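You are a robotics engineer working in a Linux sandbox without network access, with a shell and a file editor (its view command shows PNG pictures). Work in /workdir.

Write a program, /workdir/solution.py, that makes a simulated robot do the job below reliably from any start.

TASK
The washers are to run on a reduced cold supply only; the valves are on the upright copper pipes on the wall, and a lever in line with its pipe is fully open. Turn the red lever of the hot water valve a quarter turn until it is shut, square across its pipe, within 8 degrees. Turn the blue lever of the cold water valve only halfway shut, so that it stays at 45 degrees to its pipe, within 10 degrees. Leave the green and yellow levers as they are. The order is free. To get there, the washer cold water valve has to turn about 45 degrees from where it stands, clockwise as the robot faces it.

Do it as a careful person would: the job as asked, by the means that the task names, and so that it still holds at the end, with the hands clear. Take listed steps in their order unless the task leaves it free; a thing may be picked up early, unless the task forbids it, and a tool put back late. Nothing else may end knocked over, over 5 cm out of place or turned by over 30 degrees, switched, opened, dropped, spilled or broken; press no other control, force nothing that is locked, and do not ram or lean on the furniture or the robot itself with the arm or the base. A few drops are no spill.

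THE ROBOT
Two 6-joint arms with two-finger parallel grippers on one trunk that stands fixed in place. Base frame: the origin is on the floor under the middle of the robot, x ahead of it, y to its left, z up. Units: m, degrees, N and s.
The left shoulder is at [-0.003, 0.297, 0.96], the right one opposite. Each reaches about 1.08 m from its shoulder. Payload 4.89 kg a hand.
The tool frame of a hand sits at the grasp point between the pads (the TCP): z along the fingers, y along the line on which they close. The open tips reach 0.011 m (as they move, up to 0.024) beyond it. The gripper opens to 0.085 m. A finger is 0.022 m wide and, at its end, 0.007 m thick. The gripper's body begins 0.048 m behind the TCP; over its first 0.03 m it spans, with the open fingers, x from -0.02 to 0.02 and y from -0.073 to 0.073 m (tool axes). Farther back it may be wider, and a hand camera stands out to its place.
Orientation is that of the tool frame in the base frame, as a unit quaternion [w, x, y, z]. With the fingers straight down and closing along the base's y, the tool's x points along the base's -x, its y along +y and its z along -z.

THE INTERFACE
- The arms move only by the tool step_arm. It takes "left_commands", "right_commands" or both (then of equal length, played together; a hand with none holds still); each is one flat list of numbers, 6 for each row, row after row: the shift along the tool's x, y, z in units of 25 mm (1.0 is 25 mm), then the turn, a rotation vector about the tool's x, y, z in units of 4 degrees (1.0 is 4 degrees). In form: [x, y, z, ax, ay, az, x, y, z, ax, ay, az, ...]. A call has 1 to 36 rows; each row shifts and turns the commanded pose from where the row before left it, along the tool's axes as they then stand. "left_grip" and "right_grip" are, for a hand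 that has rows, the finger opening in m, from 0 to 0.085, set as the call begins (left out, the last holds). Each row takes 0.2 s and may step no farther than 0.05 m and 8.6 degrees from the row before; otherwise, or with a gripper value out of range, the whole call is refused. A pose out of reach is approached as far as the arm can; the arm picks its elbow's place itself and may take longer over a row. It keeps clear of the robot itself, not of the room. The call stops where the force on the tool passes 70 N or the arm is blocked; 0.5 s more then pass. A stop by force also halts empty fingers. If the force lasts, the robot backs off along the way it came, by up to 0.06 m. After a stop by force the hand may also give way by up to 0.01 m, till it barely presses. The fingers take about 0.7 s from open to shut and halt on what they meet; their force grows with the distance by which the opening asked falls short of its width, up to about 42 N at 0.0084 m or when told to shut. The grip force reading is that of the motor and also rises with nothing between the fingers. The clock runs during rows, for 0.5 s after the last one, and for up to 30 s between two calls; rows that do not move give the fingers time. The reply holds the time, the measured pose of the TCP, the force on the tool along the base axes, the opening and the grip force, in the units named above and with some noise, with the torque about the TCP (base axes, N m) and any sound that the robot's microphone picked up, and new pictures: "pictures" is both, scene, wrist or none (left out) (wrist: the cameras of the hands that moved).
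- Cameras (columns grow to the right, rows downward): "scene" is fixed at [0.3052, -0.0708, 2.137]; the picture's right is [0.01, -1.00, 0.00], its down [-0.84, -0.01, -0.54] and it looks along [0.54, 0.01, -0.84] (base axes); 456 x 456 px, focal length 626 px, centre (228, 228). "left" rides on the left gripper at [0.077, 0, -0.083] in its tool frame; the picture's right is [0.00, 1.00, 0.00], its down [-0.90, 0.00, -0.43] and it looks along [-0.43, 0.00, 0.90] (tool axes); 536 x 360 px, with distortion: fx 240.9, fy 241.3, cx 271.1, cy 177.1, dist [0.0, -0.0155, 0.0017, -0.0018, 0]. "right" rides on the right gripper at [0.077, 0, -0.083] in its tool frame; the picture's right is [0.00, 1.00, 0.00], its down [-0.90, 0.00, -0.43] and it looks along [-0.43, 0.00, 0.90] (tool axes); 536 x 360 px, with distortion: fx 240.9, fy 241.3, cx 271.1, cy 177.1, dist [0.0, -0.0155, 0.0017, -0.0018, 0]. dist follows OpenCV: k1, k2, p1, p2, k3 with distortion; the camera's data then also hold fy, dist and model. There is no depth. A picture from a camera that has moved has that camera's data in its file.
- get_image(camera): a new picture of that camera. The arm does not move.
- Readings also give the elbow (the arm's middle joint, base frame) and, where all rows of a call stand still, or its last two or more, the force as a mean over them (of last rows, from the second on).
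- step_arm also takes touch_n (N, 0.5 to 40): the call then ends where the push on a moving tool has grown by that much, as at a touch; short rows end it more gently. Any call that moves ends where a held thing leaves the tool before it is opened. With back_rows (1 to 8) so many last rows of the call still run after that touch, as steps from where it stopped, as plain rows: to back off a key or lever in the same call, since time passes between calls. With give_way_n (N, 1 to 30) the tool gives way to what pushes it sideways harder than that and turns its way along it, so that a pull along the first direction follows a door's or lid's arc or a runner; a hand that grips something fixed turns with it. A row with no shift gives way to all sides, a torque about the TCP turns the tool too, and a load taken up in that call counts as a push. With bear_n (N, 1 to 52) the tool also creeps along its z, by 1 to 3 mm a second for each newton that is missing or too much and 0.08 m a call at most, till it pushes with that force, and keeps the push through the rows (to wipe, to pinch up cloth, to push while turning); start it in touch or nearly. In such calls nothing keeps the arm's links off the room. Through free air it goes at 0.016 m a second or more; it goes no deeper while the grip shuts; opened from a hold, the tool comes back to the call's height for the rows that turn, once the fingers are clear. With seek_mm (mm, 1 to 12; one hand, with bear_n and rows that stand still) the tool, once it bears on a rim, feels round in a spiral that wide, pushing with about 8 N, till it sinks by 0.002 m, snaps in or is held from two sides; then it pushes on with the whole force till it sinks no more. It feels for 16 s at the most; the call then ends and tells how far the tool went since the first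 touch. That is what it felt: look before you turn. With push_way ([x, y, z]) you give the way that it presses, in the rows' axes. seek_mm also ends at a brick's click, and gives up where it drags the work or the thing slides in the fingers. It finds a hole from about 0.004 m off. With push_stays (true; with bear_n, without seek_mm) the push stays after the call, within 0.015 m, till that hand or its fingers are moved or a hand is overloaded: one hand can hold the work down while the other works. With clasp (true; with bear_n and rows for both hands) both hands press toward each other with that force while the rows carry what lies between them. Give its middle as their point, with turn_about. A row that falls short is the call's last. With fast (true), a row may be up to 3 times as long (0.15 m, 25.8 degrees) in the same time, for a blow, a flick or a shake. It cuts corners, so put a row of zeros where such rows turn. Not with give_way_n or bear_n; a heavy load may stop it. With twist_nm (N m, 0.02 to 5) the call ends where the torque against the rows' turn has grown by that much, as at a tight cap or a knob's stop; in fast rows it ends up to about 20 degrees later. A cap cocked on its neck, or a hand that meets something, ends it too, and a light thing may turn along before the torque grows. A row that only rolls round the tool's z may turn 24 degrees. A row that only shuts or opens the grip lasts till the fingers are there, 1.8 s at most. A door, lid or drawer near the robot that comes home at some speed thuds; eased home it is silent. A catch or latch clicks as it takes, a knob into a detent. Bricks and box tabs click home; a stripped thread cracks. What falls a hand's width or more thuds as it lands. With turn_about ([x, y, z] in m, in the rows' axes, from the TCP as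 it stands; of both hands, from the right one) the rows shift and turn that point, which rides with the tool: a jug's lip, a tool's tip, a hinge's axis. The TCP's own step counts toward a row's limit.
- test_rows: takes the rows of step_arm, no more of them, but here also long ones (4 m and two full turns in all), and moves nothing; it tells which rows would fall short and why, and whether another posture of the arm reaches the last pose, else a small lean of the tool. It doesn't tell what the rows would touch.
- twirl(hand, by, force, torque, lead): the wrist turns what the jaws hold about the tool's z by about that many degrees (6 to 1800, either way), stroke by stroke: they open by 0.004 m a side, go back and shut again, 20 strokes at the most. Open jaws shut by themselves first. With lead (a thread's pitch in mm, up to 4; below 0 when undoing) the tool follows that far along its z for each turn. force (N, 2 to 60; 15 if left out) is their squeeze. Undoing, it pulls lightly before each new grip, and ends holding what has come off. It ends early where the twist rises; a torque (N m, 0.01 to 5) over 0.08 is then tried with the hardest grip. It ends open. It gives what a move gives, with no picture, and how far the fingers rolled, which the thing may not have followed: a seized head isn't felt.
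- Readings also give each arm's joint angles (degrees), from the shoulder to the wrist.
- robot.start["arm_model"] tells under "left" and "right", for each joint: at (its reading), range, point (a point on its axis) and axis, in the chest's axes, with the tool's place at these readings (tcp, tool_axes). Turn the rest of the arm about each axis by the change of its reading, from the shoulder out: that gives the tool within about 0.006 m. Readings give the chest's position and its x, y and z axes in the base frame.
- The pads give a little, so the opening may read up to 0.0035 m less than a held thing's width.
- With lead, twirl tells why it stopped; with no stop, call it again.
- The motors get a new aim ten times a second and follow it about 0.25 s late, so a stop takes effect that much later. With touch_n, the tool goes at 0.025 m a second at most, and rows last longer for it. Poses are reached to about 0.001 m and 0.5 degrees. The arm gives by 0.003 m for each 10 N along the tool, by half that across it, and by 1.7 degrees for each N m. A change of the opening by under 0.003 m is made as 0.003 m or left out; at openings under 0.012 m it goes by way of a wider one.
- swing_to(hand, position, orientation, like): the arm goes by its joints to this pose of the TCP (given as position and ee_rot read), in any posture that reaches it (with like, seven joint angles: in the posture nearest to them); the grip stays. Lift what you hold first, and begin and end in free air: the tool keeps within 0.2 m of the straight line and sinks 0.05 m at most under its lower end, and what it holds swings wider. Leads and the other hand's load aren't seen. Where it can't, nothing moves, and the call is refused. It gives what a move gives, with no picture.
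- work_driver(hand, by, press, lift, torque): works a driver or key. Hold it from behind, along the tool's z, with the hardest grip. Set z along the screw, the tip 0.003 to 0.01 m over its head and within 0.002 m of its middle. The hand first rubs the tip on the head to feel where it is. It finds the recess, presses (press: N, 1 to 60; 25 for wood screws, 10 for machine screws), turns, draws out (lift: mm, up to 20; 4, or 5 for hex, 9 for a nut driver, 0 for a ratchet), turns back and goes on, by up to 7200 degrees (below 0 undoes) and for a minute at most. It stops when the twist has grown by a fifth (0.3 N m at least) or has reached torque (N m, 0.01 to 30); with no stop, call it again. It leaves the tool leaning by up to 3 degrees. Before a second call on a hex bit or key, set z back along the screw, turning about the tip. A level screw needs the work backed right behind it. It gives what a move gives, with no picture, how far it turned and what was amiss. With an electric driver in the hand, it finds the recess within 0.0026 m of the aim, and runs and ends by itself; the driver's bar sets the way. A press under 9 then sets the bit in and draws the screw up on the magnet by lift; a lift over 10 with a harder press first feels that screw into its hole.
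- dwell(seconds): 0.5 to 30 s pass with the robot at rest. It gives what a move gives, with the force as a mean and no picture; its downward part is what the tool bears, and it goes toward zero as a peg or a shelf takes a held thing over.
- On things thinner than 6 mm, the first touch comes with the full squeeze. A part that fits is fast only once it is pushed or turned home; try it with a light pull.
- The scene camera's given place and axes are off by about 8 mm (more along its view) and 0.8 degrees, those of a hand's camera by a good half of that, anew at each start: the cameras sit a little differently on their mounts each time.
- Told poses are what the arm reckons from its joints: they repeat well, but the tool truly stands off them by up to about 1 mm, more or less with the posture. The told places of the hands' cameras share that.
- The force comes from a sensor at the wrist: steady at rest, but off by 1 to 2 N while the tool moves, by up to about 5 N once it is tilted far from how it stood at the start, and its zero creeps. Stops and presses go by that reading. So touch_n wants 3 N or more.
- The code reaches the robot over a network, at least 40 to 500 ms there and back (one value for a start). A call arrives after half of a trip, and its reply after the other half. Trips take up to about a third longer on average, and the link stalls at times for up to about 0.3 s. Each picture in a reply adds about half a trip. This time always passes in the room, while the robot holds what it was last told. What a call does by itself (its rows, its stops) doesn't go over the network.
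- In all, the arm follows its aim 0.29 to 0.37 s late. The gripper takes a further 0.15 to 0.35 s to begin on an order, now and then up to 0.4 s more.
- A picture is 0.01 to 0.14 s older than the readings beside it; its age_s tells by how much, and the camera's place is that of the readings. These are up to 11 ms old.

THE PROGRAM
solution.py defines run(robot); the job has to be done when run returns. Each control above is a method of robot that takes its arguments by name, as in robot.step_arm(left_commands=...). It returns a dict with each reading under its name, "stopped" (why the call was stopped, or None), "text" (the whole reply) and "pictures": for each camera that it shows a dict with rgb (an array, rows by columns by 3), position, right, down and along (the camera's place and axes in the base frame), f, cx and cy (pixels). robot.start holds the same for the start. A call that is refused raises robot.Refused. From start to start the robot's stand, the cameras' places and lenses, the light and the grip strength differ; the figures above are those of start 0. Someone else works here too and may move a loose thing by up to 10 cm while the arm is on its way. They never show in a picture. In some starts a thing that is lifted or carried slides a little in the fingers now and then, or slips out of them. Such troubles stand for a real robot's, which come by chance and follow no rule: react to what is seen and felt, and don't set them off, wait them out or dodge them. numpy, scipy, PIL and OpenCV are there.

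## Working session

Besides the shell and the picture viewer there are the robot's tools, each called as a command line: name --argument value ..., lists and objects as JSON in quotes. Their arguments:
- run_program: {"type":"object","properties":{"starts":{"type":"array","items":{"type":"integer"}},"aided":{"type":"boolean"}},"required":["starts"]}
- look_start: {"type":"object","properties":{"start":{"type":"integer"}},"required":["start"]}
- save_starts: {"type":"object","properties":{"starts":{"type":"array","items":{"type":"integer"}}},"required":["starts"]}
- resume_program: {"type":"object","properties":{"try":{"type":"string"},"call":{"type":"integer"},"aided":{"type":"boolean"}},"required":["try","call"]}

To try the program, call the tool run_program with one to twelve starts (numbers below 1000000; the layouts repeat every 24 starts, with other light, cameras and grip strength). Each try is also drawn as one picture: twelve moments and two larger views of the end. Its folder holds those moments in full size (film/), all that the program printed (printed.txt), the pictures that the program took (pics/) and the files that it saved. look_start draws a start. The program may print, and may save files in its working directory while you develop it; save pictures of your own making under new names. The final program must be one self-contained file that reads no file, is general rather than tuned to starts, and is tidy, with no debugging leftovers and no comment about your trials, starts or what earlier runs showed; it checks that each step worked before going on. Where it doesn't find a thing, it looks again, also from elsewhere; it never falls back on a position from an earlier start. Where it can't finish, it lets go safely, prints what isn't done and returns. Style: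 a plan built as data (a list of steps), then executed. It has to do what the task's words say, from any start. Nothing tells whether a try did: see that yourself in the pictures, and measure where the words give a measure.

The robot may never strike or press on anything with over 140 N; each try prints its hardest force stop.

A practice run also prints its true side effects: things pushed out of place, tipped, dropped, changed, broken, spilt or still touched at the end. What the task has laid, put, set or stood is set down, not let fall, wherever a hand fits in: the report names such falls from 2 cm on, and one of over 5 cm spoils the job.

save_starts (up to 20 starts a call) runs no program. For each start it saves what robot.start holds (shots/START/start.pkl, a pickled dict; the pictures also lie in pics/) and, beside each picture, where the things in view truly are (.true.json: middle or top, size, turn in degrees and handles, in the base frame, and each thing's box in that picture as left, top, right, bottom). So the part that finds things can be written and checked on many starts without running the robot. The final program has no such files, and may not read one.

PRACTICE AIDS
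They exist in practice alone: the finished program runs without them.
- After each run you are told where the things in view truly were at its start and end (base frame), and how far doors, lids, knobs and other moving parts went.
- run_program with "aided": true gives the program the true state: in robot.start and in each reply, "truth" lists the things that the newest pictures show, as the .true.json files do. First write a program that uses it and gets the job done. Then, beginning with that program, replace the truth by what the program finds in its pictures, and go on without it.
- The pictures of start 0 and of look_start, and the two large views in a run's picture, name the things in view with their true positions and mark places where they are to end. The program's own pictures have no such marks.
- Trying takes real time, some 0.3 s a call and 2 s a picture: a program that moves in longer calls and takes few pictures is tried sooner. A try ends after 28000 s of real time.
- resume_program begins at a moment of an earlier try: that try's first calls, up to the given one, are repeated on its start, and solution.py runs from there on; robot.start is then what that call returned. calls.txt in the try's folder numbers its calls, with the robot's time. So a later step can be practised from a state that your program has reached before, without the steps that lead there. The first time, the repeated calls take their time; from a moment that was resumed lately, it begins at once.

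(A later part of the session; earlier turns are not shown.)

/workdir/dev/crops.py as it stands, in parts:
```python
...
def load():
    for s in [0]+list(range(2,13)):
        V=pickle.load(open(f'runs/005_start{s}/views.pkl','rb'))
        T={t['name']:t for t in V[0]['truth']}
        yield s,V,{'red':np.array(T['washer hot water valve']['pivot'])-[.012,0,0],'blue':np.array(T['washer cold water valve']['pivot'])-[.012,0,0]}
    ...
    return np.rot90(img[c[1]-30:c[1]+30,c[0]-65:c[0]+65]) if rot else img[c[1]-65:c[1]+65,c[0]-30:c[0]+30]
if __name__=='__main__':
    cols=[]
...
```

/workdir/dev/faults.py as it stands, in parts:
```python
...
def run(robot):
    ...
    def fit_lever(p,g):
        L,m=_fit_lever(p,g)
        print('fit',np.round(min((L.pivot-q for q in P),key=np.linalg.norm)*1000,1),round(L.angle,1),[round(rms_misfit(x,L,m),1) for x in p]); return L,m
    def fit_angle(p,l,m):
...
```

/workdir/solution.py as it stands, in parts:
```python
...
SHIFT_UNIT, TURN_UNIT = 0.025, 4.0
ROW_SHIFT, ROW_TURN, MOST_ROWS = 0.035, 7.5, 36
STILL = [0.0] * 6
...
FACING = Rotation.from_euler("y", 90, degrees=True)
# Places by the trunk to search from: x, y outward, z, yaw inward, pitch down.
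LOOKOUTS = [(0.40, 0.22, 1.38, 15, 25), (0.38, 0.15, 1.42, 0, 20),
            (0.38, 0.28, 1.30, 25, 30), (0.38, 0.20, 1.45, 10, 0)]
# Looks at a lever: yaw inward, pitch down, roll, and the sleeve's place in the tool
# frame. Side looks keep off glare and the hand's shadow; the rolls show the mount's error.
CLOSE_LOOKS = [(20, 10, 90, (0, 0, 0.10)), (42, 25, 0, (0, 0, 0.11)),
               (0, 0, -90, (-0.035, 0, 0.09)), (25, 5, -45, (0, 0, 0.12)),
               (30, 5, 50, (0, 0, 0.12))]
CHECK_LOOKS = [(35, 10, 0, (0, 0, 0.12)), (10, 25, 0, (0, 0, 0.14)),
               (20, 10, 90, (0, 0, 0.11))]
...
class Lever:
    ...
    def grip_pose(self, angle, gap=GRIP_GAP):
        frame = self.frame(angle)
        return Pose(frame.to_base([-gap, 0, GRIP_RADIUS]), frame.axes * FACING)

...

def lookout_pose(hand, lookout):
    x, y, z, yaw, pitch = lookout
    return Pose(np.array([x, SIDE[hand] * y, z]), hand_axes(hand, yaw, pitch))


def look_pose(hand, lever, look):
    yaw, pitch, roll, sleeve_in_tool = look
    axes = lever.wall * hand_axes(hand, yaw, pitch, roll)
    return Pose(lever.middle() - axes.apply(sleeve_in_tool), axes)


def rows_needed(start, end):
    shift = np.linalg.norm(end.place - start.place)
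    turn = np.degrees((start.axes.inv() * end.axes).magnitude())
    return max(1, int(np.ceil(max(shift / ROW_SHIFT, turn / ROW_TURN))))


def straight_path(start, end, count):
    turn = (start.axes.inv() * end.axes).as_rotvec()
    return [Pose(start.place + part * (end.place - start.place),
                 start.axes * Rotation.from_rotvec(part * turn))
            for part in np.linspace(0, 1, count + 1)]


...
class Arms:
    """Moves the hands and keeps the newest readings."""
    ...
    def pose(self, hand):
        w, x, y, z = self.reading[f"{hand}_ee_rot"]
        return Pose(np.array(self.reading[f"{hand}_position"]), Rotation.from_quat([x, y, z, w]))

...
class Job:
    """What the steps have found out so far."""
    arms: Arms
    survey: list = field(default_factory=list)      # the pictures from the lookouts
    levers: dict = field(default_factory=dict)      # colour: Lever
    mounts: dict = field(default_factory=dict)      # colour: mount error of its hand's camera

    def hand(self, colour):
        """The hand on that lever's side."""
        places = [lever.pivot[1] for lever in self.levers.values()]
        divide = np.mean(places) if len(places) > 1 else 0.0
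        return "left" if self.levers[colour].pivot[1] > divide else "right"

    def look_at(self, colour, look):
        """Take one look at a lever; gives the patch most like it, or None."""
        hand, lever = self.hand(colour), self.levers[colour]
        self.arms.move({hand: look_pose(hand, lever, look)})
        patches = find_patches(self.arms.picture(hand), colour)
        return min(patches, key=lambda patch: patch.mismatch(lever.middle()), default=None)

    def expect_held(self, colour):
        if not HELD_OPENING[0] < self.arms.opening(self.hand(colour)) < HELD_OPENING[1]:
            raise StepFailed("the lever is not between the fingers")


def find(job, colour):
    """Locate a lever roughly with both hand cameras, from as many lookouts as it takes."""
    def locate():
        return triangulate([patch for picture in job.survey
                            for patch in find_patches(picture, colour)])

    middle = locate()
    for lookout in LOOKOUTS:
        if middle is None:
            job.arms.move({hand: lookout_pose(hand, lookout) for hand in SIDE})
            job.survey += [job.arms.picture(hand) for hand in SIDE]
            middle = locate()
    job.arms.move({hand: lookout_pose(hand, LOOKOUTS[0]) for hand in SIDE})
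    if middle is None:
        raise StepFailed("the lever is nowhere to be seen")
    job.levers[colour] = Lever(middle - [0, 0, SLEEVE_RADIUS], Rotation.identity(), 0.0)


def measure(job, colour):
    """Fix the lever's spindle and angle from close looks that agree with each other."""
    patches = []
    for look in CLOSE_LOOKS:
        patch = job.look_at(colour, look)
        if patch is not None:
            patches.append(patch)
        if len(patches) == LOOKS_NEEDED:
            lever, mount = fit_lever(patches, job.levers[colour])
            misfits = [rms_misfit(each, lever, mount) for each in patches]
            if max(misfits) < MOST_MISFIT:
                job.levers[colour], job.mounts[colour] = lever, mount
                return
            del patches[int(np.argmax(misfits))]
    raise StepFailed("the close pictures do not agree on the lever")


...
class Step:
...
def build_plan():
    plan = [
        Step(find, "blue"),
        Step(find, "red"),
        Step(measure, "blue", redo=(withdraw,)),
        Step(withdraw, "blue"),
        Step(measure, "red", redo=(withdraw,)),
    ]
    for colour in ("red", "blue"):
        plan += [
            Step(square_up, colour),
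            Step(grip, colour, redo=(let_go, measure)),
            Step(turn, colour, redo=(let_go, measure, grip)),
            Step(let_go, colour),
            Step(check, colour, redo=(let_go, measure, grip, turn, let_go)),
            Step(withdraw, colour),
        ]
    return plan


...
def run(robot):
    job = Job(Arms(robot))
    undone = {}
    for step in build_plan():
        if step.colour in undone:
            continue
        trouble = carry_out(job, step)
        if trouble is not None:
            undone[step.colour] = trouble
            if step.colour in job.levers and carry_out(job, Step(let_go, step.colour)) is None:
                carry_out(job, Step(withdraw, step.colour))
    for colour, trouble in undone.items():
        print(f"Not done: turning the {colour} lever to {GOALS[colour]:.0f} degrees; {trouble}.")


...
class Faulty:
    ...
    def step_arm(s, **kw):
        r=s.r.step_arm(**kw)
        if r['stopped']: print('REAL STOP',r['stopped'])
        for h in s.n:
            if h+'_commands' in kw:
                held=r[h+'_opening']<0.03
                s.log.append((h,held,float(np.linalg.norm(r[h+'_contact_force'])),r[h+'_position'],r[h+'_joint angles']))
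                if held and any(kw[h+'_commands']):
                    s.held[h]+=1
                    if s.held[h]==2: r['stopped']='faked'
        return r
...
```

```bash
cd /workdir; cp dev/final_v1.py solution.py; cat > dev/ik.py <<'EOF'
import sys,pickle; sys.path.insert(0,'.')
import solution as S
from solution import *
np.set_printoptions(precision=2,suppress=True)
D=pickle.load(open('shots/0/start.pkl','rb')); M=D['arm_model']; IDX=[0,1,3,4,5,6]
def fk(h,q):
    m=M[h]; R=np.eye(3); t=np.array([0,0,.96]); J=[]
    for k,i in enumerate(IDX):
        a=np.array(m['axis'][i]); p=np.array(m['point'][i]); J.append((R@a,R@p+t))
        Q=Rotation.from_rotvec(a*np.radians(q[k]-m['at'][i])).as_matrix(); t=t+R@(p-Q@p); R=R@Q
    return R@m['tcp']+t,R@np.array(m['tool_axes']).T,J
def ik(h,pose,q):
    q=q.copy()
    for _ in range(30):
        p,R,J=fk(h,q); e=np.r_[pose.place-p,(pose.axes*Rotation.from_matrix(R).inv()).as_rotvec()]
        if np.abs(e).max()<1e-5: break
        A=np.array([np.r_[np.cross(a,p-o),a] for a,o in J]).T
        q+=np.clip(np.degrees(np.linalg.solve(A,e)),-8,8)
    return q
def tour(h,poses,q,quiet=0):
    out=[]
    for (_,a),(name,b) in zip(poses,poses[1:]):
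        Q=[q]
        for p in straight_path(a,b,rows_needed(a,b))[1:]: Q.append(ik(h,p,Q[-1]))
        q=Q[-1]; d=np.abs(np.diff(Q,axis=0)).max(0)
        out.append('%s %.0f(j%d) ex%.2f'%(name,d.max(),d.argmax()+1,min(fk(h,x)[2][2][1][0] for x in Q)))
    print(h[0],' | '.join(out))
def start(s,h):
    d=pickle.load(open(f'shots/{s}/start.pkl','rb'))
    class R: start=d
    p=Arms(R).pose(h); return p,ik(h,p,np.array(d[h+'_joint angles'])[IDX])
if __name__=='__main__':
    rest=getattr(S,'REST',LOOKOUTS[0])
    for s,h in((4,'left'),(4,'right')):
        p,q=start(s,h)
        tour(h,[('',p)]+[(f'L{i}',lookout_pose(h,l)) for i,l in enumerate(LOOKOUTS)]+[('rest',lookout_pose(h,rest))],q)
    for x,y in((.836,-.17),(.686,-.22),(.686,-.12)):
        for h,dy,g in(('right',0,90),('left',.22,45)):
            L=Lever(np.array([x,y+dy,1.25]),Rotation.identity(),0); p,q=start(0,h); r=lookout_pose(h,rest)
            for z in straight_path(p,r,20): q=ik(h,z,q)
            tour(h,[('',r)]+[(f'C{i}',look_pose(h,L,l)) for i,l in enumerate(CLOSE_LOOKS)]+[('pre',L.grip_pose(0,.07)),('post',L.grip_pose(g,.07))]+[(f'K{i}',look_pose(h,replace(L,angle=g),l)) for i,l in enumerate(CHECK_LOOKS)]+[('rest',r)],q)
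EOF
python3 dev/ik.py | head -2
python3 - <<'EOF'
s=open('solution.py').read()
def rep(a,b,n=1):
    global s
    assert s.count(a)==n,(a,s.count(a))
    s=s.replace(a,b)
rep("0.035, 7.5, 36","0.025, 5.0, 36")
rep('''# Places by the trunk to search from: x, y outward, z, yaw inward, pitch down.
LOOKOUTS = [(0.40, 0.22, 1.38, 15, 25), (0.38, 0.15, 1.42, 0, 20),
            (0.38, 0.28, 1.30, 25, 30), (0.38, 0.20, 1.45, 10, 0)]
''','''# Posts by the trunk, to wait at and to search from: x, y outward, z, yaw inward, pitch down.
REST = (0.45, 0.25, 1.38, -10, 30)
LOOKOUTS = [(0.43, 0.13, 1.39, 8, 25), (0.46, 0.20, 1.34, 8, 30),
            (0.46, 0.13, 1.45, 0, 20), (0.46, 0.17, 1.36, -10, 10)]
''')
rep("lookout_pose(hand, LOOKOUTS[0])","lookout_pose(hand, REST)",2)
rep('''def lookout_pose(hand, lookout):
    x, y, z, yaw, pitch = lookout''','''def lookout_pose(hand, post):
    x, y, z, yaw, pitch = post''')
s=s.replace("lookout_pose","post_pose")
open('solution.py','w').write(s)
EOF
sed -i 's/lookout_pose/post_pose/g' dev/ik.py; echo new; python3 dev/ik.py
```

```text
l L0 20(j3) ex-0.22 | L1 19(j5) ex-0.22 | L2 39(j4) ex-0.26 | L3 34(j4) ex-0.26 | rest 9(j4) ex-0.22
r L0 12(j4) ex-0.22 | L1 19(j5) ex-0.22 | L2 39(j4) ex-0.26 | L3 34(j4) ex-0.26 | rest 9(j4) ex-0.22
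new
l L0 12(j3) ex-0.08 | L1 5(j1) ex-0.14 | L2 5(j5) ex-0.14 | L3 8(j4) ex-0.04 | rest 11(j4) ex-0.13
r L0 9(j4) ex-0.10 | L1 5(j1) ex-0.14 | L2 5(j5) ex-0.14 | L3 8(j4) ex-0.04 | rest 11(j4) ex-0.13
r C0 6(j6) ex-0.13 | C1 4(j6) ex0.11 | C2 7(j6) ex0.13 | C3 5(j6) ex0.12 | C4 5(j6) ex0.12 | pre 5(j6) ex0.13 | post 5(j6) ex0.19 | K0 7(j6) ex0.14 | K1 7(j5) ex0.06 | K2 5(j6) ex0.06 | rest 6(j6) ex-0.13
l C0 5(j6) ex-0.13 | C1 4(j6) ex0.15 | C2 6(j6) ex0.16 | C3 5(j6) ex0.16 | C4 5(j6) ex0.16 | pre 5(j6) ex0.16 | post 5(j6) ex0.24 | K0 6(j5) ex0.17 | K1 7(j5) ex0.15 | K2 5(j6) ex0.16 | rest 5(j6) ex-0.13
r C0 6(j6) ex-0.13 | C1 4(j6) ex-0.06 | C2 8(j6) ex-0.03 | C3 6(j5) ex-0.05 | C4 5(j6) ex-0.05 | pre 6(j6) ex-0.03 | post 5(j6) ex0.04 | K0 10(j6) ex-0.01 | K1 9(j5) ex-0.11 | K2 5(j6) ex-0.11 | rest 6(j6) ex-0.14
l C0 5(j6) ex-0.13 | C1 5(j6) ex0.04 | C2 6(j6) ex0.04 | C3 4(j6) ex0.06 | C4 5(j6) ex0.05 | pre 5(j6) ex0.05 | post 5(j6) ex0.16 | K0 6(j5) ex0.07 | K1 8(j5) ex0.07 | K2 5(j6) ex0.09 | rest 5(j6) ex-0.13
r C0 5(j6) ex-0.13 | C1 4(j6) ex-0.02 | C2 7(j6) ex-0.01 | C3 5(j5) ex-0.01 | C4 5(j6) ex-0.01 | pre 5(j6) ex-0.01 | post 5(j6) ex0.09 | K0 7(j6) ex-0.01 | K1 9(j5) ex-0.07 | K2 5(j6) ex-0.07 | rest 6(j6) ex-0.13
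l C0 5(j6) ex-0.13 | C1 4(j6) ex-0.01 | C2 7(j6) ex-0.01 | C3 5(j5) ex-0.00 | C4 5(j6) ex-0.00 | pre 5(j6) ex-0.00 | post 5(j6) ex0.11 | K0 7(j5) ex0.01 | K1 8(j5) ex0.00 | K2 5(j6) ex0.02 | rest 5(j6) ex-0.13
```

```bash
cd /workdir; cp solution.py dev/final_v2.py; sed -i "s/        print('fit',np.round/        if max(rms_misfit(x,L,m) for x in p)<1.2: return L,m\n        print('fit',np.round/" dev/faults.py; cat dev/final_v2.py dev/faults.py > solution.py; python3 -c "import solution"
```

```text
(no output)
```

run_program --starts '[13,14,15]' --aided true

```text
start 13: the program ran to its end; ended at 277 s after 128 calls; force stops 0; side effects: none; picture: runs/008_start13/film.png
truly, at the start (base frame, m): washer hot water valve middle [0.687, -0.22, 1.308], turned to 90.0 degrees (shut 0.0, open 90.0); washer cold water valve middle [0.687, 0.0, 1.308], turned to 90.0 degrees (shut 0.0, open 90.0); main water valve middle [0.687, 0.22, 1.308], turned to 90.0 degrees (shut 0.0, open 90.0)
truly, at the end (base frame, m): washer hot water valve middle [0.687, -0.278, 1.25], turned to 0.0 degrees (shut 0.0, open 90.0); washer cold water valve middle [0.687, -0.042, 1.291], turned to 44.6 degrees (shut 0.0, open 90.0)
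truly, parts that move: washer hot water valve turns from 0 (shut) to 90 (open) degrees: 90 at the start, 0 to 90 on the way, 0 at the end; washer cold water valve turns from 0 (shut) to 90 (open) degrees: 90 at the start, 44.6 to 90 on the way, 44.6 at the end; main water valve turns from 0 (shut) to 90 (open) degrees: 90 at the start, 90 to 90 on the way, 90 at the end; dryer gas valve turns from 0 (shut) to 90 (open) degrees: 90 at the start, 90 to 90 on the way, 90 at the end
turn (red lever): the arm was stopped: faked
measure (red lever): the close pictures do not agree on the lever
angle misfit 0.8 wall 0.1
The red lever stands at 90.6 degrees to its pipe.
turn (blue lever): the arm was stopped: faked
measure (blue lever): the close pictures do not agree on the lever
angle misfit 0.6 wall 0.1
The blue lever stands at 44.2 degrees to its pipe.
force free 6 held 21

start 14: the program ran to its end; ended at 241 s after 125 calls; force stops 0; side effects: none; picture: runs/008_start14/film.png
truly, at the start (base frame, m): washer hot water valve middle [0.687, -0.12, 1.308], turned to 90.0 degrees (shut 0.0, open 90.0); washer cold water valve middle [0.687, 0.1, 1.308], turned to 90.0 degrees (shut 0.0, open 90.0); main water valve middle [0.687, 0.32, 1.308], turned to 90.0 degrees (shut 0.0, open 90.0)
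truly, at the end (base frame, m): washer hot water valve middle [0.687, -0.178, 1.25], turned to 0.3 degrees (shut 0.0, open 90.0); washer cold water valve middle [0.687, 0.059, 1.291], turned to 44.7 degrees (shut 0.0, open 90.0); main water valve middle [0.687, 0.32, 1.308], turned to 90.0 degrees (shut 0.0, open 90.0)
truly, parts that move: washer hot water valve turns from 0 (shut) to 90 (open) degrees: 90 at the start, 0.3 to 90 on the way, 0.3 at the end; washer cold water valve turns from 0 (shut) to 90 (open) degrees: 90 at the start, 44.7 to 90 on the way, 44.7 at the end; main water valve turns from 0 (shut) to 90 (open) degrees: 90 at the start, 90 to 90 on the way, 90 at the end; dryer gas valve turns from 0 (shut) to 90 (open) degrees: 90 at the start, 90 to 90 on the way, 90 at the end
find (blue lever): the lever is nowhere to be seen
turn (red lever): the arm was stopped: faked
measure (red lever): the close pictures do not agree on the lever
angle misfit 0.9 wall -0.0
The red lever stands at 90.2 degrees to its pipe.
turn (blue lever): the arm was stopped: faked
measure (blue lever): the close pictures do not agree on the lever
angle misfit 0.4 wall 0.4
The blue lever stands at 44.4 degrees to its pipe.
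force free 6 held 9

start 15: the program ran to its end; ended at 310 s after 139 calls; force stops 0; side effects: none; picture: runs/008_start15/film.png
truly, at the start (base frame, m): washer hot water valve middle [0.837, -0.17, 1.308], turned to 90.0 degrees (shut 0.0, open 90.0); washer cold water valve middle [0.837, 0.05, 1.308], turned to 90.0 degrees (shut 0.0, open 90.0)
truly, at the end (base frame, m): washer hot water valve middle [0.837, -0.228, 1.25], turned to 0.3 degrees (shut 0.0, open 90.0); washer cold water valve middle [0.837, 0.009, 1.291], turned to 44.8 degrees (shut 0.0, open 90.0); main water valve middle [0.837, 0.27, 1.308], turned to 90.0 degrees (shut 0.0, open 90.0)
truly, parts that move: washer hot water valve turns from 0 (shut) to 90 (open) degrees: 90 at the start, 0.3 to 90 on the way, 0.3 at the end; washer cold water valve turns from 0 (shut) to 90 (open) degrees: 90 at the start, 44.8 to 90 on the way, 44.8 at the end; main water valve turns from 0 (shut) to 90 (open) degrees: 90 at the start, 90 to 90 on the way, 90 at the end; dryer gas valve turns from 0 (shut) to 90 (open) degrees: 90 at the start, 90 to 90 on the way, 90 at the end
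turn (red lever): the arm was stopped: faked
check (red lever): the lever's angle could not be read
angle misfit 0.7 wall -0.3
The red lever stands at 90.2 degrees to its pipe.
turn (blue lever): the arm was stopped: faked
check (blue lever): the lever's angle could not be read
angle misfit 0.5 wall -0.4
The blue lever stands at 44.8 degrees to its pipe.
force free 4 held 12
```

```bash
cd /workdir; cat dev/final_v2.py > solution.py; cat >> solution.py <<'EOF'


_run, _fp = run, find_patches
def find_patches(p,c): return [] if c=='red' else _fp(p,c)
class Faulty:
    def __init__(s, robot):
        s.r=robot; s.start=robot.start; s.Refused=robot.Refused; s.get_image=robot.get_image
    def step_arm(s, **kw):
        if s.__dict__.get('held') and any(kw.get('left_commands',[])): raise s.Refused('faked refusal')
        r=s.r.step_arm(**kw)
        if r['stopped']: print('REAL STOP',r['stopped'])
        s.held=r['left_opening']<0.03; s.last=r
        return r
def run(robot):
    f=Faulty(robot); _run(f); print([f.last[k] for k in ('left_position','left_opening','right_position')])
EOF
python3 - <<'EOF'
import sys,pickle; sys.path.insert(0,'dev')
from final_v2 import *
for s in (13,14):
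    log,pics,P=pickle.load(open(f'runs/008_start{s}/log.pkl','rb'))
    print(s,[(i+1,round(float(p['position'][0]),2)) for i,p in enumerate([p for c,p in pics if c=='right'])])
EOF
```

```text
13 [(1, 0.32), (2, 0.35), (3, 0.36), (4, 0.37), (5, 0.32), (6, 0.35), (7, 0.36), (8, 0.54), (9, 0.53), (10, 0.51), (11, 0.54), (12, 0.53), (13, 0.51), (14, 0.47), (15, 0.54), (16, 0.54), (17, 0.53), (18, 0.51), (19, 0.51), (20, 0.46), (21, 0.53)]
14 [(1, 0.32), (2, 0.35), (3, 0.36), (4, 0.37), (5, 0.32), (6, 0.35), (7, 0.36), (8, 0.55), (9, 0.54), (10, 0.52), (11, 0.54), (12, 0.53), (13, 0.51), (14, 0.48), (15, 0.53), (16, 0.54), (17, 0.53), (18, 0.51), (19, 0.51), (20, 0.45), (21, 0.53)]
```

run_program --starts '[16]' --aided true

```text
start 16: the program ran to its end; ended at 80 s after 65 calls; force stops 0; side effects: none; picture: runs/009_start16/film.png
truly, at the start (base frame, m): washer hot water valve middle [0.687, -0.22, 1.308], turned to 90.0 degrees (shut 0.0, open 90.0); washer cold water valve middle [0.687, 0.0, 1.308], turned to 90.0 degrees (shut 0.0, open 90.0); main water valve middle [0.687, 0.22, 1.308], turned to 90.0 degrees (shut 0.0, open 90.0)
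truly, at the end (base frame, m): washer hot water valve middle [0.687, -0.22, 1.308], turned to 90.0 degrees (shut 0.0, open 90.0); washer cold water valve middle [0.687, 0.0, 1.308], turned to 90.0 degrees (shut 0.0, open 90.0); main water valve middle [0.687, 0.22, 1.308], turned to 90.0 degrees (shut 0.0, open 90.0)
truly, parts that move: washer hot water valve turns from 0 (shut) to 90 (open) degrees: 90 at the start, 90 to 90 on the way, 90 at the end; washer cold water valve turns from 0 (shut) to 90 (open) degrees: 90 at the start, 90 to 90 on the way, 90 at the end; main water valve turns from 0 (shut) to 90 (open) degrees: 90 at the start, 90 to 90 on the way, 90 at the end; dryer gas valve turns from 0 (shut) to 90 (open) degrees: 90 at the start, 90 to 90 on the way, 90 at the end
find (red lever): the lever is nowhere to be seen
find (red lever): the lever is nowhere to be seen
find (red lever): the lever is nowhere to be seen
grip (blue lever): a hand did not reach its pose
measure (blue lever): a hand did not reach its pose
measure (blue lever): a hand did not reach its pose
Not done: turning the red lever to 90 degrees; the lever is nowhere to be seen.
Not done: turning the blue lever to 45 degrees; a hand did not reach its pose.
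[[0.594, -0.0299, 1.3138], 0.0853, [0.448, -0.2439, 1.3804]]
```

```bash
cd /workdir; python3 - <<'EOF'
full=open('solution.py').read(); s=open('dev/final_v2.py').read(); tail=full[len(s):]
def rep(a,b,n=1):
    global s
    assert s.count(a)==n,(a,s.count(a))
    s=s.replace(a,b)
rep('''    def hand(self, colour):
        """The hand on that lever's side."""
        places = [lever.pivot[1] for lever in self.levers.values()]
        divide = np.mean(places) if len(places) > 1 else 0.0
        return "left" if self.levers[colour].pivot[1] > divide else "right"

''','')
rep('''    mounts: dict''','''    hands: dict = field(default_factory=dict)       # colour: the hand that works that lever
    mounts: dict''')
s=s.replace(".hand(colour)",".hands[colour]")
rep('''def measure(job, colour):''','''def choose_hand(job, colour):
    """Give the lever to the hand on its side."""
    places = [lever.pivot[1] for lever in job.levers.values()]
    divide = np.mean(places) if len(places) > 1 else 0.0
    job.hands[colour] = "left" if job.levers[colour].pivot[1] > divide else "right"


def measure(job, colour):''')
rep('''        Step(find, "red"),
''','''        Step(find, "red"),
        Step(choose_hand, "blue"),
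        Step(choose_hand, "red"),
''')
rep("if step.colour in job.levers and","if step.colour in job.hands and")
open('dev/final_v3.py','w').write(s); open('solution.py','w').write(s+tail)
EOF
python3 -c "import solution"
```

```text
(no output)
```

run_program --starts '[16]' --aided true

```text
start 16: the program ran to its end; ended at 148 s after 84 calls; force stops 0; side effects: none; picture: runs/010_start16/film.png
truly, at the start (base frame, m): washer hot water valve middle [0.687, -0.22, 1.308], turned to 90.0 degrees (shut 0.0, open 90.0); washer cold water valve middle [0.687, 0.0, 1.308], turned to 90.0 degrees (shut 0.0, open 90.0); main water valve middle [0.687, 0.22, 1.308], turned to 90.0 degrees (shut 0.0, open 90.0)
truly, at the end (base frame, m): washer hot water valve middle [0.687, -0.22, 1.308], turned to 90.0 degrees (shut 0.0, open 90.0); washer cold water valve middle [0.687, 0.0, 1.308], turned to 89.8 degrees (shut 0.0, open 90.0); main water valve middle [0.687, 0.22, 1.308], turned to 90.0 degrees (shut 0.0, open 90.0)
truly, parts that move: washer hot water valve turns from 0 (shut) to 90 (open) degrees: 90 at the start, 90 to 90 on the way, 90 at the end; washer cold water valve turns from 0 (shut) to 90 (open) degrees: 90 at the start, 89.8 to 90 on the way, 89.8 at the end; main water valve turns from 0 (shut) to 90 (open) degrees: 90 at the start, 90 to 90 on the way, 90 at the end; dryer gas valve turns from 0 (shut) to 90 (open) degrees: 90 at the start, 90 to 90 on the way, 90 at the end
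find (red lever): the lever is nowhere to be seen
find (red lever): the lever is nowhere to be seen
find (red lever): the lever is nowhere to be seen
turn (blue lever): faked refusal
turn (blue lever): faked refusal
turn (blue lever): faked refusal
Not done: turning the red lever to 90 degrees; the lever is nowhere to be seen.
Not done: turning the blue lever to 45 degrees; faked refusal.
[[0.4492, 0.2495, 1.3789], 0.0853, [0.4495, -0.2497, 1.3795]]
```

```bash
cd /workdir && cp dev/final_v3.py solution.py && wc -l solution.py && cat solution.py
```

```text
531 solution.py
"""Shut the hot water valve (red lever) and set the cold one (blue lever) halfway.

Both hand cameras find the levers on the wall. The nearer hand then measures a
lever from close by, grips it, swings it about its spindle, lets go and reads
the angle from a new picture. The plan is the list that build_plan returns.

Lengths are in m. A lever's angle is in degrees from its upright pipe,
clockwise as the robot faces it: 0 is fully open and 90 is shut.
"""
import itertools
from dataclasses import dataclass, field, replace
from typing import Callable

import cv2
import numpy as np
from scipy.optimize import least_squares
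from scipy.spatial.transform import Rotation

# The job: the angle for each lever, and how near it has to be seen to stand.
GOALS = {"red": 90.0, "blue": 45.0}
NEAR_ENOUGH = 3.5

# This make of valve. The sleeve is the coloured part of the lever.
SLEEVE_THICKNESS, SLEEVE_WIDTH, SLEEVE_LENGTH = 0.011, 0.017, 0.079
SLEEVE_ROUNDING = 0.004
SLEEVE_RADIUS = 0.065       # from the spindle to the sleeve's middle

# Handling.
GRIP_RADIUS = 0.088         # from the spindle to the fingers
GRIP_GAP = 0.008            # the TCP stays before the sleeve, so the tips clear the pipe
CLEAR_GAP = 0.070           # from here on the fingers are clear of the lever
OPEN = 0.085
HELD_OPENING = (0.012, 0.026)
TOUCH_FORCE = 10.0
TURN_PER_ROW = 3.0
TURN_PER_STROKE = 15.0
MOST_STROKES = 12
TURN_DONE = 0.8
MOST_LAG = 13.0             # a lever that trails the hand's aim by more than this is stuck

# The rows of step_arm: their units, and the most that one row is asked to do.
SHIFT_UNIT, TURN_UNIT = 0.025, 4.0
ROW_SHIFT, ROW_TURN, MOST_ROWS = 0.025, 5.0, 36
STILL = [0.0] * 6

# Hand poses, mirrored for the two hands. FACING points the fingers ahead, camera below.
SIDE = {"left": 1.0, "right": -1.0}
FACING = Rotation.from_euler("y", 90, degrees=True)
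# Posts by the trunk, to wait at and to search from: x, y outward, z, yaw inward, pitch down.
REST = (0.45, 0.25, 1.38, -10, 30)
LOOKOUTS = [(0.43, 0.13, 1.39, 8, 25), (0.46, 0.20, 1.34, 8, 30),
            (0.46, 0.13, 1.45, 0, 20), (0.46, 0.17, 1.36, -10, 10)]
# Looks at a lever: yaw inward, pitch down, roll, and the sleeve's place in the tool
# frame. Side looks keep off glare and the hand's shadow; the rolls show the mount's error.
CLOSE_LOOKS = [(20, 10, 90, (0, 0, 0.10)), (42, 25, 0, (0, 0, 0.11)),
               (0, 0, -90, (-0.035, 0, 0.09)), (25, 5, -45, (0, 0, 0.12)),
               (30, 5, 50, (0, 0, 0.12))]
CHECK_LOOKS = [(35, 10, 0, (0, 0, 0.12)), (10, 25, 0, (0, 0, 0.14)),
               (20, 10, 90, (0, 0, 0.11))]

# Vision.
LEAST_COLOUR = 0.33
MOST_RAY_MISS = 0.025
MOST_MISFIT = 2.5           # px, between a seen outline and the sleeve's
MOUNT_SPREAD = np.array([0.005] * 3 + [np.radians(0.5)] * 3)
LOOKS_NEEDED = 3
MOST_TRIES = 3


class StepFailed(Exception):
    """A step's own check found that it did not work."""


# ---------------------------------------------------------------- geometry

@dataclass(frozen=True)
class Pose:
    place: np.ndarray
    axes: Rotation

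    def to_base(self, points):
        return self.place + self.axes.apply(points)

    def to_local(self, points):
        return self.axes.inv().apply(points - self.place)


@dataclass(frozen=True)
class Lever:
    pivot: np.ndarray       # on the spindle's axis, in the plane of the sleeve's middle
    wall: Rotation          # x into the wall, z up the pipe
    angle: float

    def frame(self, angle):
        """The lever's frame (z along it) if it stood at this angle."""
        return Pose(self.pivot, self.wall * Rotation.from_euler("x", angle, degrees=True))

    def middle(self):
        """The middle of the sleeve."""
        return self.frame(self.angle).to_base([0, 0, SLEEVE_RADIUS])

    def grip_pose(self, angle, gap=GRIP_GAP):
        frame = self.frame(angle)
        return Pose(frame.to_base([-gap, 0, GRIP_RADIUS]), frame.axes * FACING)

    def angle_of(self, point):
        _, left, up = self.frame(0).to_local(point)
        return float(np.degrees(np.arctan2(-left, up)))


def hand_axes(hand, yaw, pitch, roll=0):
    side = SIDE[hand]
    return Rotation.from_euler("ZYX", [-side * yaw, pitch, side * roll], degrees=True) * FACING


def post_pose(hand, post):
    x, y, z, yaw, pitch = post
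    return Pose(np.array([x, SIDE[hand] * y, z]), hand_axes(hand, yaw, pitch))


def look_pose(hand, lever, look):
    yaw, pitch, roll, sleeve_in_tool = look
    axes = lever.wall * hand_axes(hand, yaw, pitch, roll)
    return Pose(lever.middle() - axes.apply(sleeve_in_tool), axes)


def rows_needed(start, end):
    shift = np.linalg.norm(end.place - start.place)
    turn = np.degrees((start.axes.inv() * end.axes).magnitude())
    return max(1, int(np.ceil(max(shift / ROW_SHIFT, turn / ROW_TURN))))


def straight_path(start, end, count):
    turn = (start.axes.inv() * end.axes).as_rotvec()
    return [Pose(start.place + part * (end.place - start.place),
                 start.axes * Rotation.from_rotvec(part * turn))
            for part in np.linspace(0, 1, count + 1)]


def rows_along(path):
    rows = []
    for here, there in zip(path, path[1:]):
        rows += (here.to_local(there.place) / SHIFT_UNIT).tolist()
        rows += ((here.axes.inv() * there.axes).as_rotvec(degrees=True) / TURN_UNIT).tolist()
    return rows


# ------------------------------------------------------------------ vision

@dataclass(frozen=True)
class Patch:
    """A patch of a lever's colour in one picture."""
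    camera: Pose
    focal: float
    outline: np.ndarray     # undistorted, on the plane 1 m before the camera

    def ray(self):
        (x, y), _, _ = cv2.minAreaRect(self.outline.astype(np.float32))
        ray = self.camera.axes.apply([x, y, 1.0])
        return ray / np.linalg.norm(ray)

    def mismatch(self, point):
        """How unlike a sleeve at that point the patch is; under 1 it may be one."""
        _, sides, _ = cv2.minAreaRect(self.outline.astype(np.float32))
        width, length = np.sort(sides) * self.camera.to_local(point)[2]
        miss = np.linalg.norm(np.cross(point - self.camera.place, self.ray()))
        return max(abs(length / SLEEVE_LENGTH - 1) / 0.3, abs(width / SLEEVE_WIDTH - 1) / 0.7,
                   miss / MOST_RAY_MISS)


def colour_strength(rgb, colour):
    """How purely red or blue each pixel is, in light or shade, with the wall taken for white."""
    image = cv2.GaussianBlur(np.asarray(rgb, np.float32), (0, 0), 0.7)
    brightness = image.sum(axis=2)
    white = np.median(image[brightness >= np.median(brightness)], axis=0)
    image /= np.maximum(white, 1.0)
    r, g, b = np.moveaxis(image, 2, 0)
    if colour == "red":
        copper = 2 * np.maximum(g - b, 0)
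        return (r - g - copper) / (image.max(axis=2) + 0.3)
    return np.minimum(b - r, 2 * (b - g)) / (image.max(axis=2) + 0.15)


def find_patches(picture, colour):
    """All whole patches of that colour, each outlined where the colour has faded by half."""
    zoom, margin, points = 3, 4, 80
    strength = colour_strength(picture["rgb"], colour)
    axes = np.column_stack([picture["right"], picture["down"], picture["along"]])
    camera = Pose(np.array(picture["position"], float), Rotation.from_matrix(axes))
    lens = np.array([[picture["f"], 0, picture["cx"]],
                     [0, picture.get("fy", picture["f"]), picture["cy"]], [0, 0, 1]])
    distortion = np.array(picture.get("dist", [0] * 5), float)
    count, labels, stats, _ = cv2.connectedComponentsWithStats(np.uint8(strength > LEAST_COLOUR))
    patches = []
    for label in range(1, count):
        x, y, w, h, area = stats[label]
        if area < 30 or min(x, y, strength.shape[1] - x - w, strength.shape[0] - y - h) == 0:
            continue
        left, top = max(x - margin, 0), max(y - margin, 0)
        window = strength[top:y + h + margin, left:x + w + margin]
        fine = cv2.resize(window, None, fx=zoom, fy=zoom, interpolation=cv2.INTER_LINEAR)
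        level = 0.55 * np.median(strength[labels == label])
        contours, _ = cv2.findContours(np.uint8(fine > level), cv2.RETR_EXTERNAL,
                                       cv2.CHAIN_APPROX_NONE)
        contour = max(contours, key=cv2.contourArea)
        contour = contour[np.linspace(0, len(contour), points, endpoint=False).astype(int)]
        pixels = (contour + 0.5) / zoom + [left, top]
        outline = cv2.undistortPoints(pixels, lens, distortion)[:, 0]
        patches.append(Patch(camera, picture["f"], outline))
    return patches


def triangulate(patches):
    """The sleeve's middle, from the two patches that agree best on one; or None."""
    best, least_mismatch = None, 1.0
    for pair in itertools.combinations(patches, 2):
        rays = [patch.ray() for patch in pair]
        if rays[0] @ rays[1] > np.cos(np.radians(10)):
            continue
        across = [np.eye(3) - np.outer(ray, ray) for ray in rays]
        point = np.linalg.solve(sum(across), sum(a @ p.camera.place for a, p in zip(across, pair)))
        mismatch = max(patch.mismatch(point) for patch in pair)
        if mismatch < least_mismatch:
            best, least_mismatch = point, mismatch
    return best


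def outline_misfit(patch, lever, mount):
    """How far each outline point lies outside the sleeve, a rounded box, in px.

    mount is the camera's shift and turn from its told pose, in its own axes.
    """
    camera = Pose(patch.camera.to_base(mount[:3]),
                  patch.camera.axes * Rotation.from_rotvec(mount[3:]))
    half = np.array([SLEEVE_THICKNESS, SLEEVE_WIDTH, SLEEVE_LENGTH]) / 2 - SLEEVE_ROUNDING
    box = np.array(list(itertools.product((-1, 1), repeat=3))) * half + [0, 0, SLEEVE_RADIUS]
    box = camera.to_local(lever.frame(lever.angle).to_base(box))
    corners = box[:, :2] / box[:, 2:]
    chords = (corners[:, None] - corners)[~np.eye(8, dtype=bool)]
    headings = np.r_[np.arctan2(chords[:, 0], -chords[:, 1]), np.radians(np.arange(0, 360, 15))]
    normals = np.array([np.cos(headings), np.sin(headings)])
    reach = corners @ normals
    reach += SLEEVE_ROUNDING / box[:, 2:] * np.sqrt(1 + reach ** 2)
    return patch.focal * (patch.outline @ normals - reach.max(axis=0)).max(axis=1)


def rms_misfit(patch, lever, mount):
    return float(np.sqrt(np.square(outline_misfit(patch, lever, mount)).mean()))


def fit_lever(patches, guess):
    """The lever and the camera's mount that together explain one camera's patches."""
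    def unpack(values):
        return (Lever(guess.pivot + values[:3] / 1000, guess.wall, guess.angle + values[3]),
                values[4:] * MOUNT_SPREAD)

    def residuals(values):
        misfit = np.concatenate([outline_misfit(patch, *unpack(values)) for patch in patches])
        softened = misfit / (1 + misfit ** 2) ** 0.25       # stray points count for less
        return np.r_[softened / 3, values[4:]]

    return unpack(least_squares(residuals, np.zeros(10), max_nfev=80).x)


def fit_angle(patch, lever, mount):
    """The lever, turned about its known spindle to where it explains the patch best."""
    def misfit(angle):
        return rms_misfit(patch, replace(lever, angle=angle), mount)

    rough = min(np.arange(-20, 111, 5), key=misfit)
    return replace(lever, angle=float(min(rough + np.arange(-4, 4.1, 0.2), key=misfit)))


# -------------------------------------------------------------------- arms

class Arms:
    """Moves the hands and keeps the newest readings."""

    def __init__(self, robot):
        self.robot = robot
        self.reading = robot.start

    def pose(self, hand):
        w, x, y, z = self.reading[f"{hand}_ee_rot"]
        return Pose(np.array(self.reading[f"{hand}_position"]), Rotation.from_quat([x, y, z, w]))

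    def opening(self, hand):
        return self.reading[f"{hand}_opening"]

    def picture(self, hand):
        return self.robot.get_image(camera=hand)["pictures"][hand]

    def play(self, rows, **options):
        """Play rows (a flat list for each hand) to their end."""
        size = 6 * MOST_ROWS
        for first in range(0, max(map(len, rows.values())), size):
            commands = {f"{hand}_commands": rows[hand][first:first + size] for hand in rows}
            self.reading = self.robot.step_arm(**commands, **options)
            if self.reading["stopped"]:
                raise StepFailed(f"the arm was stopped: {self.reading['stopped']}")

    def move(self, goals, within=0.01, **options):
        """Take each hand straight to its goal pose."""
        for tries in itertools.count():
            if all(self.is_at(hand, goal, within) for hand, goal in goals.items()):
                return
            if tries == MOST_TRIES:
                raise StepFailed("a hand did not reach its pose")
            count = max(rows_needed(self.pose(hand), goal) for hand, goal in goals.items())
            self.play({hand: rows_along(straight_path(self.pose(hand), goal, count)) + STILL
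                       for hand, goal in goals.items()}, **options)

    def is_at(self, hand, goal, within):
        pose = self.pose(hand)
        return (np.linalg.norm(pose.place - goal.place) < within
                and (pose.axes.inv() * goal.axes).magnitude() < np.radians(2))

    def set_grip(self, hand, opening):
        """Work the fingers and wait until they rest."""
        self.play({hand: STILL}, **{f"{hand}_grip": opening})
        for _ in range(MOST_TRIES):
            before = self.opening(hand)
            self.play({hand: STILL})
            if abs(self.opening(hand) - before) < 0.001:
                break


# ------------------------------------------------------------------- steps

@dataclass
class Job:
    """What the steps have found out so far."""
    arms: Arms
    survey: list = field(default_factory=list)      # the pictures from the lookouts
    levers: dict = field(default_factory=dict)      # colour: Lever
    hands: dict = field(default_factory=dict)       # colour: the hand that works that lever
    mounts: dict = field(default_factory=dict)      # colour: mount error of its hand's camera

    def look_at(self, colour, look):
        """Take one look at a lever; gives the patch most like it, or None."""
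        hand, lever = self.hands[colour], self.levers[colour]
        self.arms.move({hand: look_pose(hand, lever, look)})
        patches = find_patches(self.arms.picture(hand), colour)
        return min(patches, key=lambda patch: patch.mismatch(lever.middle()), default=None)

    def expect_held(self, colour):
        if not HELD_OPENING[0] < self.arms.opening(self.hands[colour]) < HELD_OPENING[1]:
            raise StepFailed("the lever is not between the fingers")


def find(job, colour):
    """Locate a lever roughly with both hand cameras, from as many lookouts as it takes."""
    def locate():
        return triangulate([patch for picture in job.survey
                            for patch in find_patches(picture, colour)])

    middle = locate()
    for lookout in LOOKOUTS:
        if middle is None:
            job.arms.move({hand: post_pose(hand, lookout) for hand in SIDE})
            job.survey += [job.arms.picture(hand) for hand in SIDE]
            middle = locate()
    job.arms.move({hand: post_pose(hand, REST) for hand in SIDE})
    if middle is None:
        raise StepFailed("the lever is nowhere to be seen")
    job.levers[colour] = Lever(middle - [0, 0, SLEEVE_RADIUS], Rotation.identity(), 0.0)


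def choose_hand(job, colour):
    """Give the lever to the hand on its side."""
    places = [lever.pivot[1] for lever in job.levers.values()]
    divide = np.mean(places) if len(places) > 1 else 0.0
    job.hands[colour] = "left" if job.levers[colour].pivot[1] > divide else "right"


def measure(job, colour):
    """Fix the lever's spindle and angle from close looks that agree with each other."""
    patches = []
    for look in CLOSE_LOOKS:
        patch = job.look_at(colour, look)
        if patch is not None:
            patches.append(patch)
        if len(patches) == LOOKS_NEEDED:
            lever, mount = fit_lever(patches, job.levers[colour])
            misfits = [rms_misfit(each, lever, mount) for each in patches]
            if max(misfits) < MOST_MISFIT:
                job.levers[colour], job.mounts[colour] = lever, mount
                return
            del patches[int(np.argmax(misfits))]
    raise StepFailed("the close pictures do not agree on the lever")


def square_up(job, colour):
    """Take the wall's direction from the line through both valves, if both are measured."""
    if len(job.mounts) == 2:
        right, left = sorted((lever.pivot for lever in job.levers.values()), key=lambda p: p[1])
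        wall = Rotation.from_euler("z", np.arctan2(right[0] - left[0], left[1] - right[1]))
        job.levers[colour] = replace(job.levers[colour], wall=wall)


def grip(job, colour):
    """Ease the open fingers over the sleeve and shut them."""
    hand, lever = job.hands[colour], job.levers[colour]
    job.arms.move({hand: lever.grip_pose(lever.angle, CLEAR_GAP)})
    job.arms.move({hand: lever.grip_pose(lever.angle)}, within=0.002, touch_n=TOUCH_FORCE)
    job.arms.set_grip(hand, 0.0)
    job.expect_held(colour)


def turn(job, colour):
    """Swing the held lever to its goal in short strokes.

    The arm gives under the load, so each stroke goes by where the hand truly is.
    """
    hand, lever, goal = job.hands[colour], job.levers[colour], GOALS[colour]
    aim = angle = lever.angle_of(job.arms.pose(hand).place)
    for _ in range(MOST_STROKES):
        if abs(goal - angle) < TURN_DONE:
            return
        stroke = np.clip(goal - angle, -TURN_PER_STROKE, TURN_PER_STROKE)
        arc = np.linspace(aim, aim + stroke, int(np.ceil(abs(stroke) / TURN_PER_ROW)) + 1)
        job.arms.play({hand: rows_along([lever.grip_pose(each) for each in arc])})
        job.expect_held(colour)
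        aim += stroke
        before, angle = angle, lever.angle_of(job.arms.pose(hand).place)
        job.levers[colour] = replace(lever, angle=angle)
        halted = (angle - before) / stroke < 0.5
        if halted and abs(goal - angle) < NEAR_ENOUGH:
            return
        if abs(aim - angle) > MOST_LAG:
            break
    raise StepFailed(f"the lever sticks at {angle:.0f} degrees")


def let_go(job, colour):
    """Open the fingers and draw the hand straight back from the wall."""
    hand, lever = job.hands[colour], job.levers[colour]
    job.arms.set_grip(hand, OPEN)
    if job.arms.opening(hand) < 0.75 * OPEN:
        raise StepFailed("the fingers did not open")
    pose = job.arms.pose(hand)
    back = max(CLEAR_GAP + lever.frame(0).to_local(pose.place)[0], 0.0)
    job.arms.move({hand: Pose(pose.place - lever.wall.apply([back, 0, 0]), pose.axes)})


def check(job, colour):
    """Read the free lever's angle from a new picture and compare it with the goal."""
    for look in CHECK_LOOKS:
        patch = job.look_at(colour, look)
        if patch is None:
            continue
        lever = fit_angle(patch, job.levers[colour], job.mounts[colour])
        if rms_misfit(patch, lever, job.mounts[colour]) < MOST_MISFIT:
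            job.levers[colour] = lever
            if abs(lever.angle - GOALS[colour]) > NEAR_ENOUGH:
                raise StepFailed(f"the lever stands at {lever.angle:.0f} degrees to its pipe")
            print(f"The {colour} lever stands at {lever.angle:.1f} degrees to its pipe.")
            return
    raise StepFailed("the lever's angle could not be read")


def withdraw(job, colour):
    """Bring the hand back to the trunk, well clear of the valves and the other hand."""
    hand = job.hands[colour]
    job.arms.move({hand: post_pose(hand, REST)})


# -------------------------------------------------------------------- plan

@dataclass(frozen=True)
class Step:
    action: Callable
    colour: str
    redo: tuple = ()        # the actions that lead up to another try at this one


def build_plan():
    plan = [
        Step(find, "blue"),
        Step(find, "red"),
        Step(choose_hand, "blue"),
        Step(choose_hand, "red"),
        Step(measure, "blue", redo=(withdraw,)),
        Step(withdraw, "blue"),
        Step(measure, "red", redo=(withdraw,)),
    ]
    for colour in ("red", "blue"):
        plan += [
            Step(square_up, colour),
            Step(grip, colour, redo=(let_go, measure)),
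            Step(turn, colour, redo=(let_go, measure, grip)),
            Step(let_go, colour),
            Step(check, colour, redo=(let_go, measure, grip, turn, let_go)),
            Step(withdraw, colour),
        ]
    return plan


def attempt(job, actions, colour):
    """Run actions in a row; gives what went wrong, or None."""
    for action in actions:
        try:
            action(job, colour)
        except (StepFailed, job.arms.robot.Refused) as trouble:
            print(f"{action.__name__} ({colour} lever): {trouble}")
            return str(trouble)
    return None


def carry_out(job, step):
    """Try a step until it works or the tries are used up; gives what went wrong, or None."""
    trouble = attempt(job, [step.action], step.colour)
    for _ in range(MOST_TRIES - 1):
        if trouble is not None:
            trouble = attempt(job, [*step.redo, step.action], step.colour)
    return trouble


def run(robot):
    job = Job(Arms(robot))
    undone = {}
    for step in build_plan():
        if step.colour in undone:
            continue
        trouble = carry_out(job, step)
        if trouble is not None:
            undone[step.colour] = trouble
            if step.colour in job.hands and carry_out(job, Step(let_go, step.colour)) is None:
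                carry_out(job, Step(withdraw, step.colour))
    for colour, trouble in undone.items():
        print(f"Not done: turning the {colour} lever to {GOALS[colour]:.0f} degrees; {trouble}.")
```

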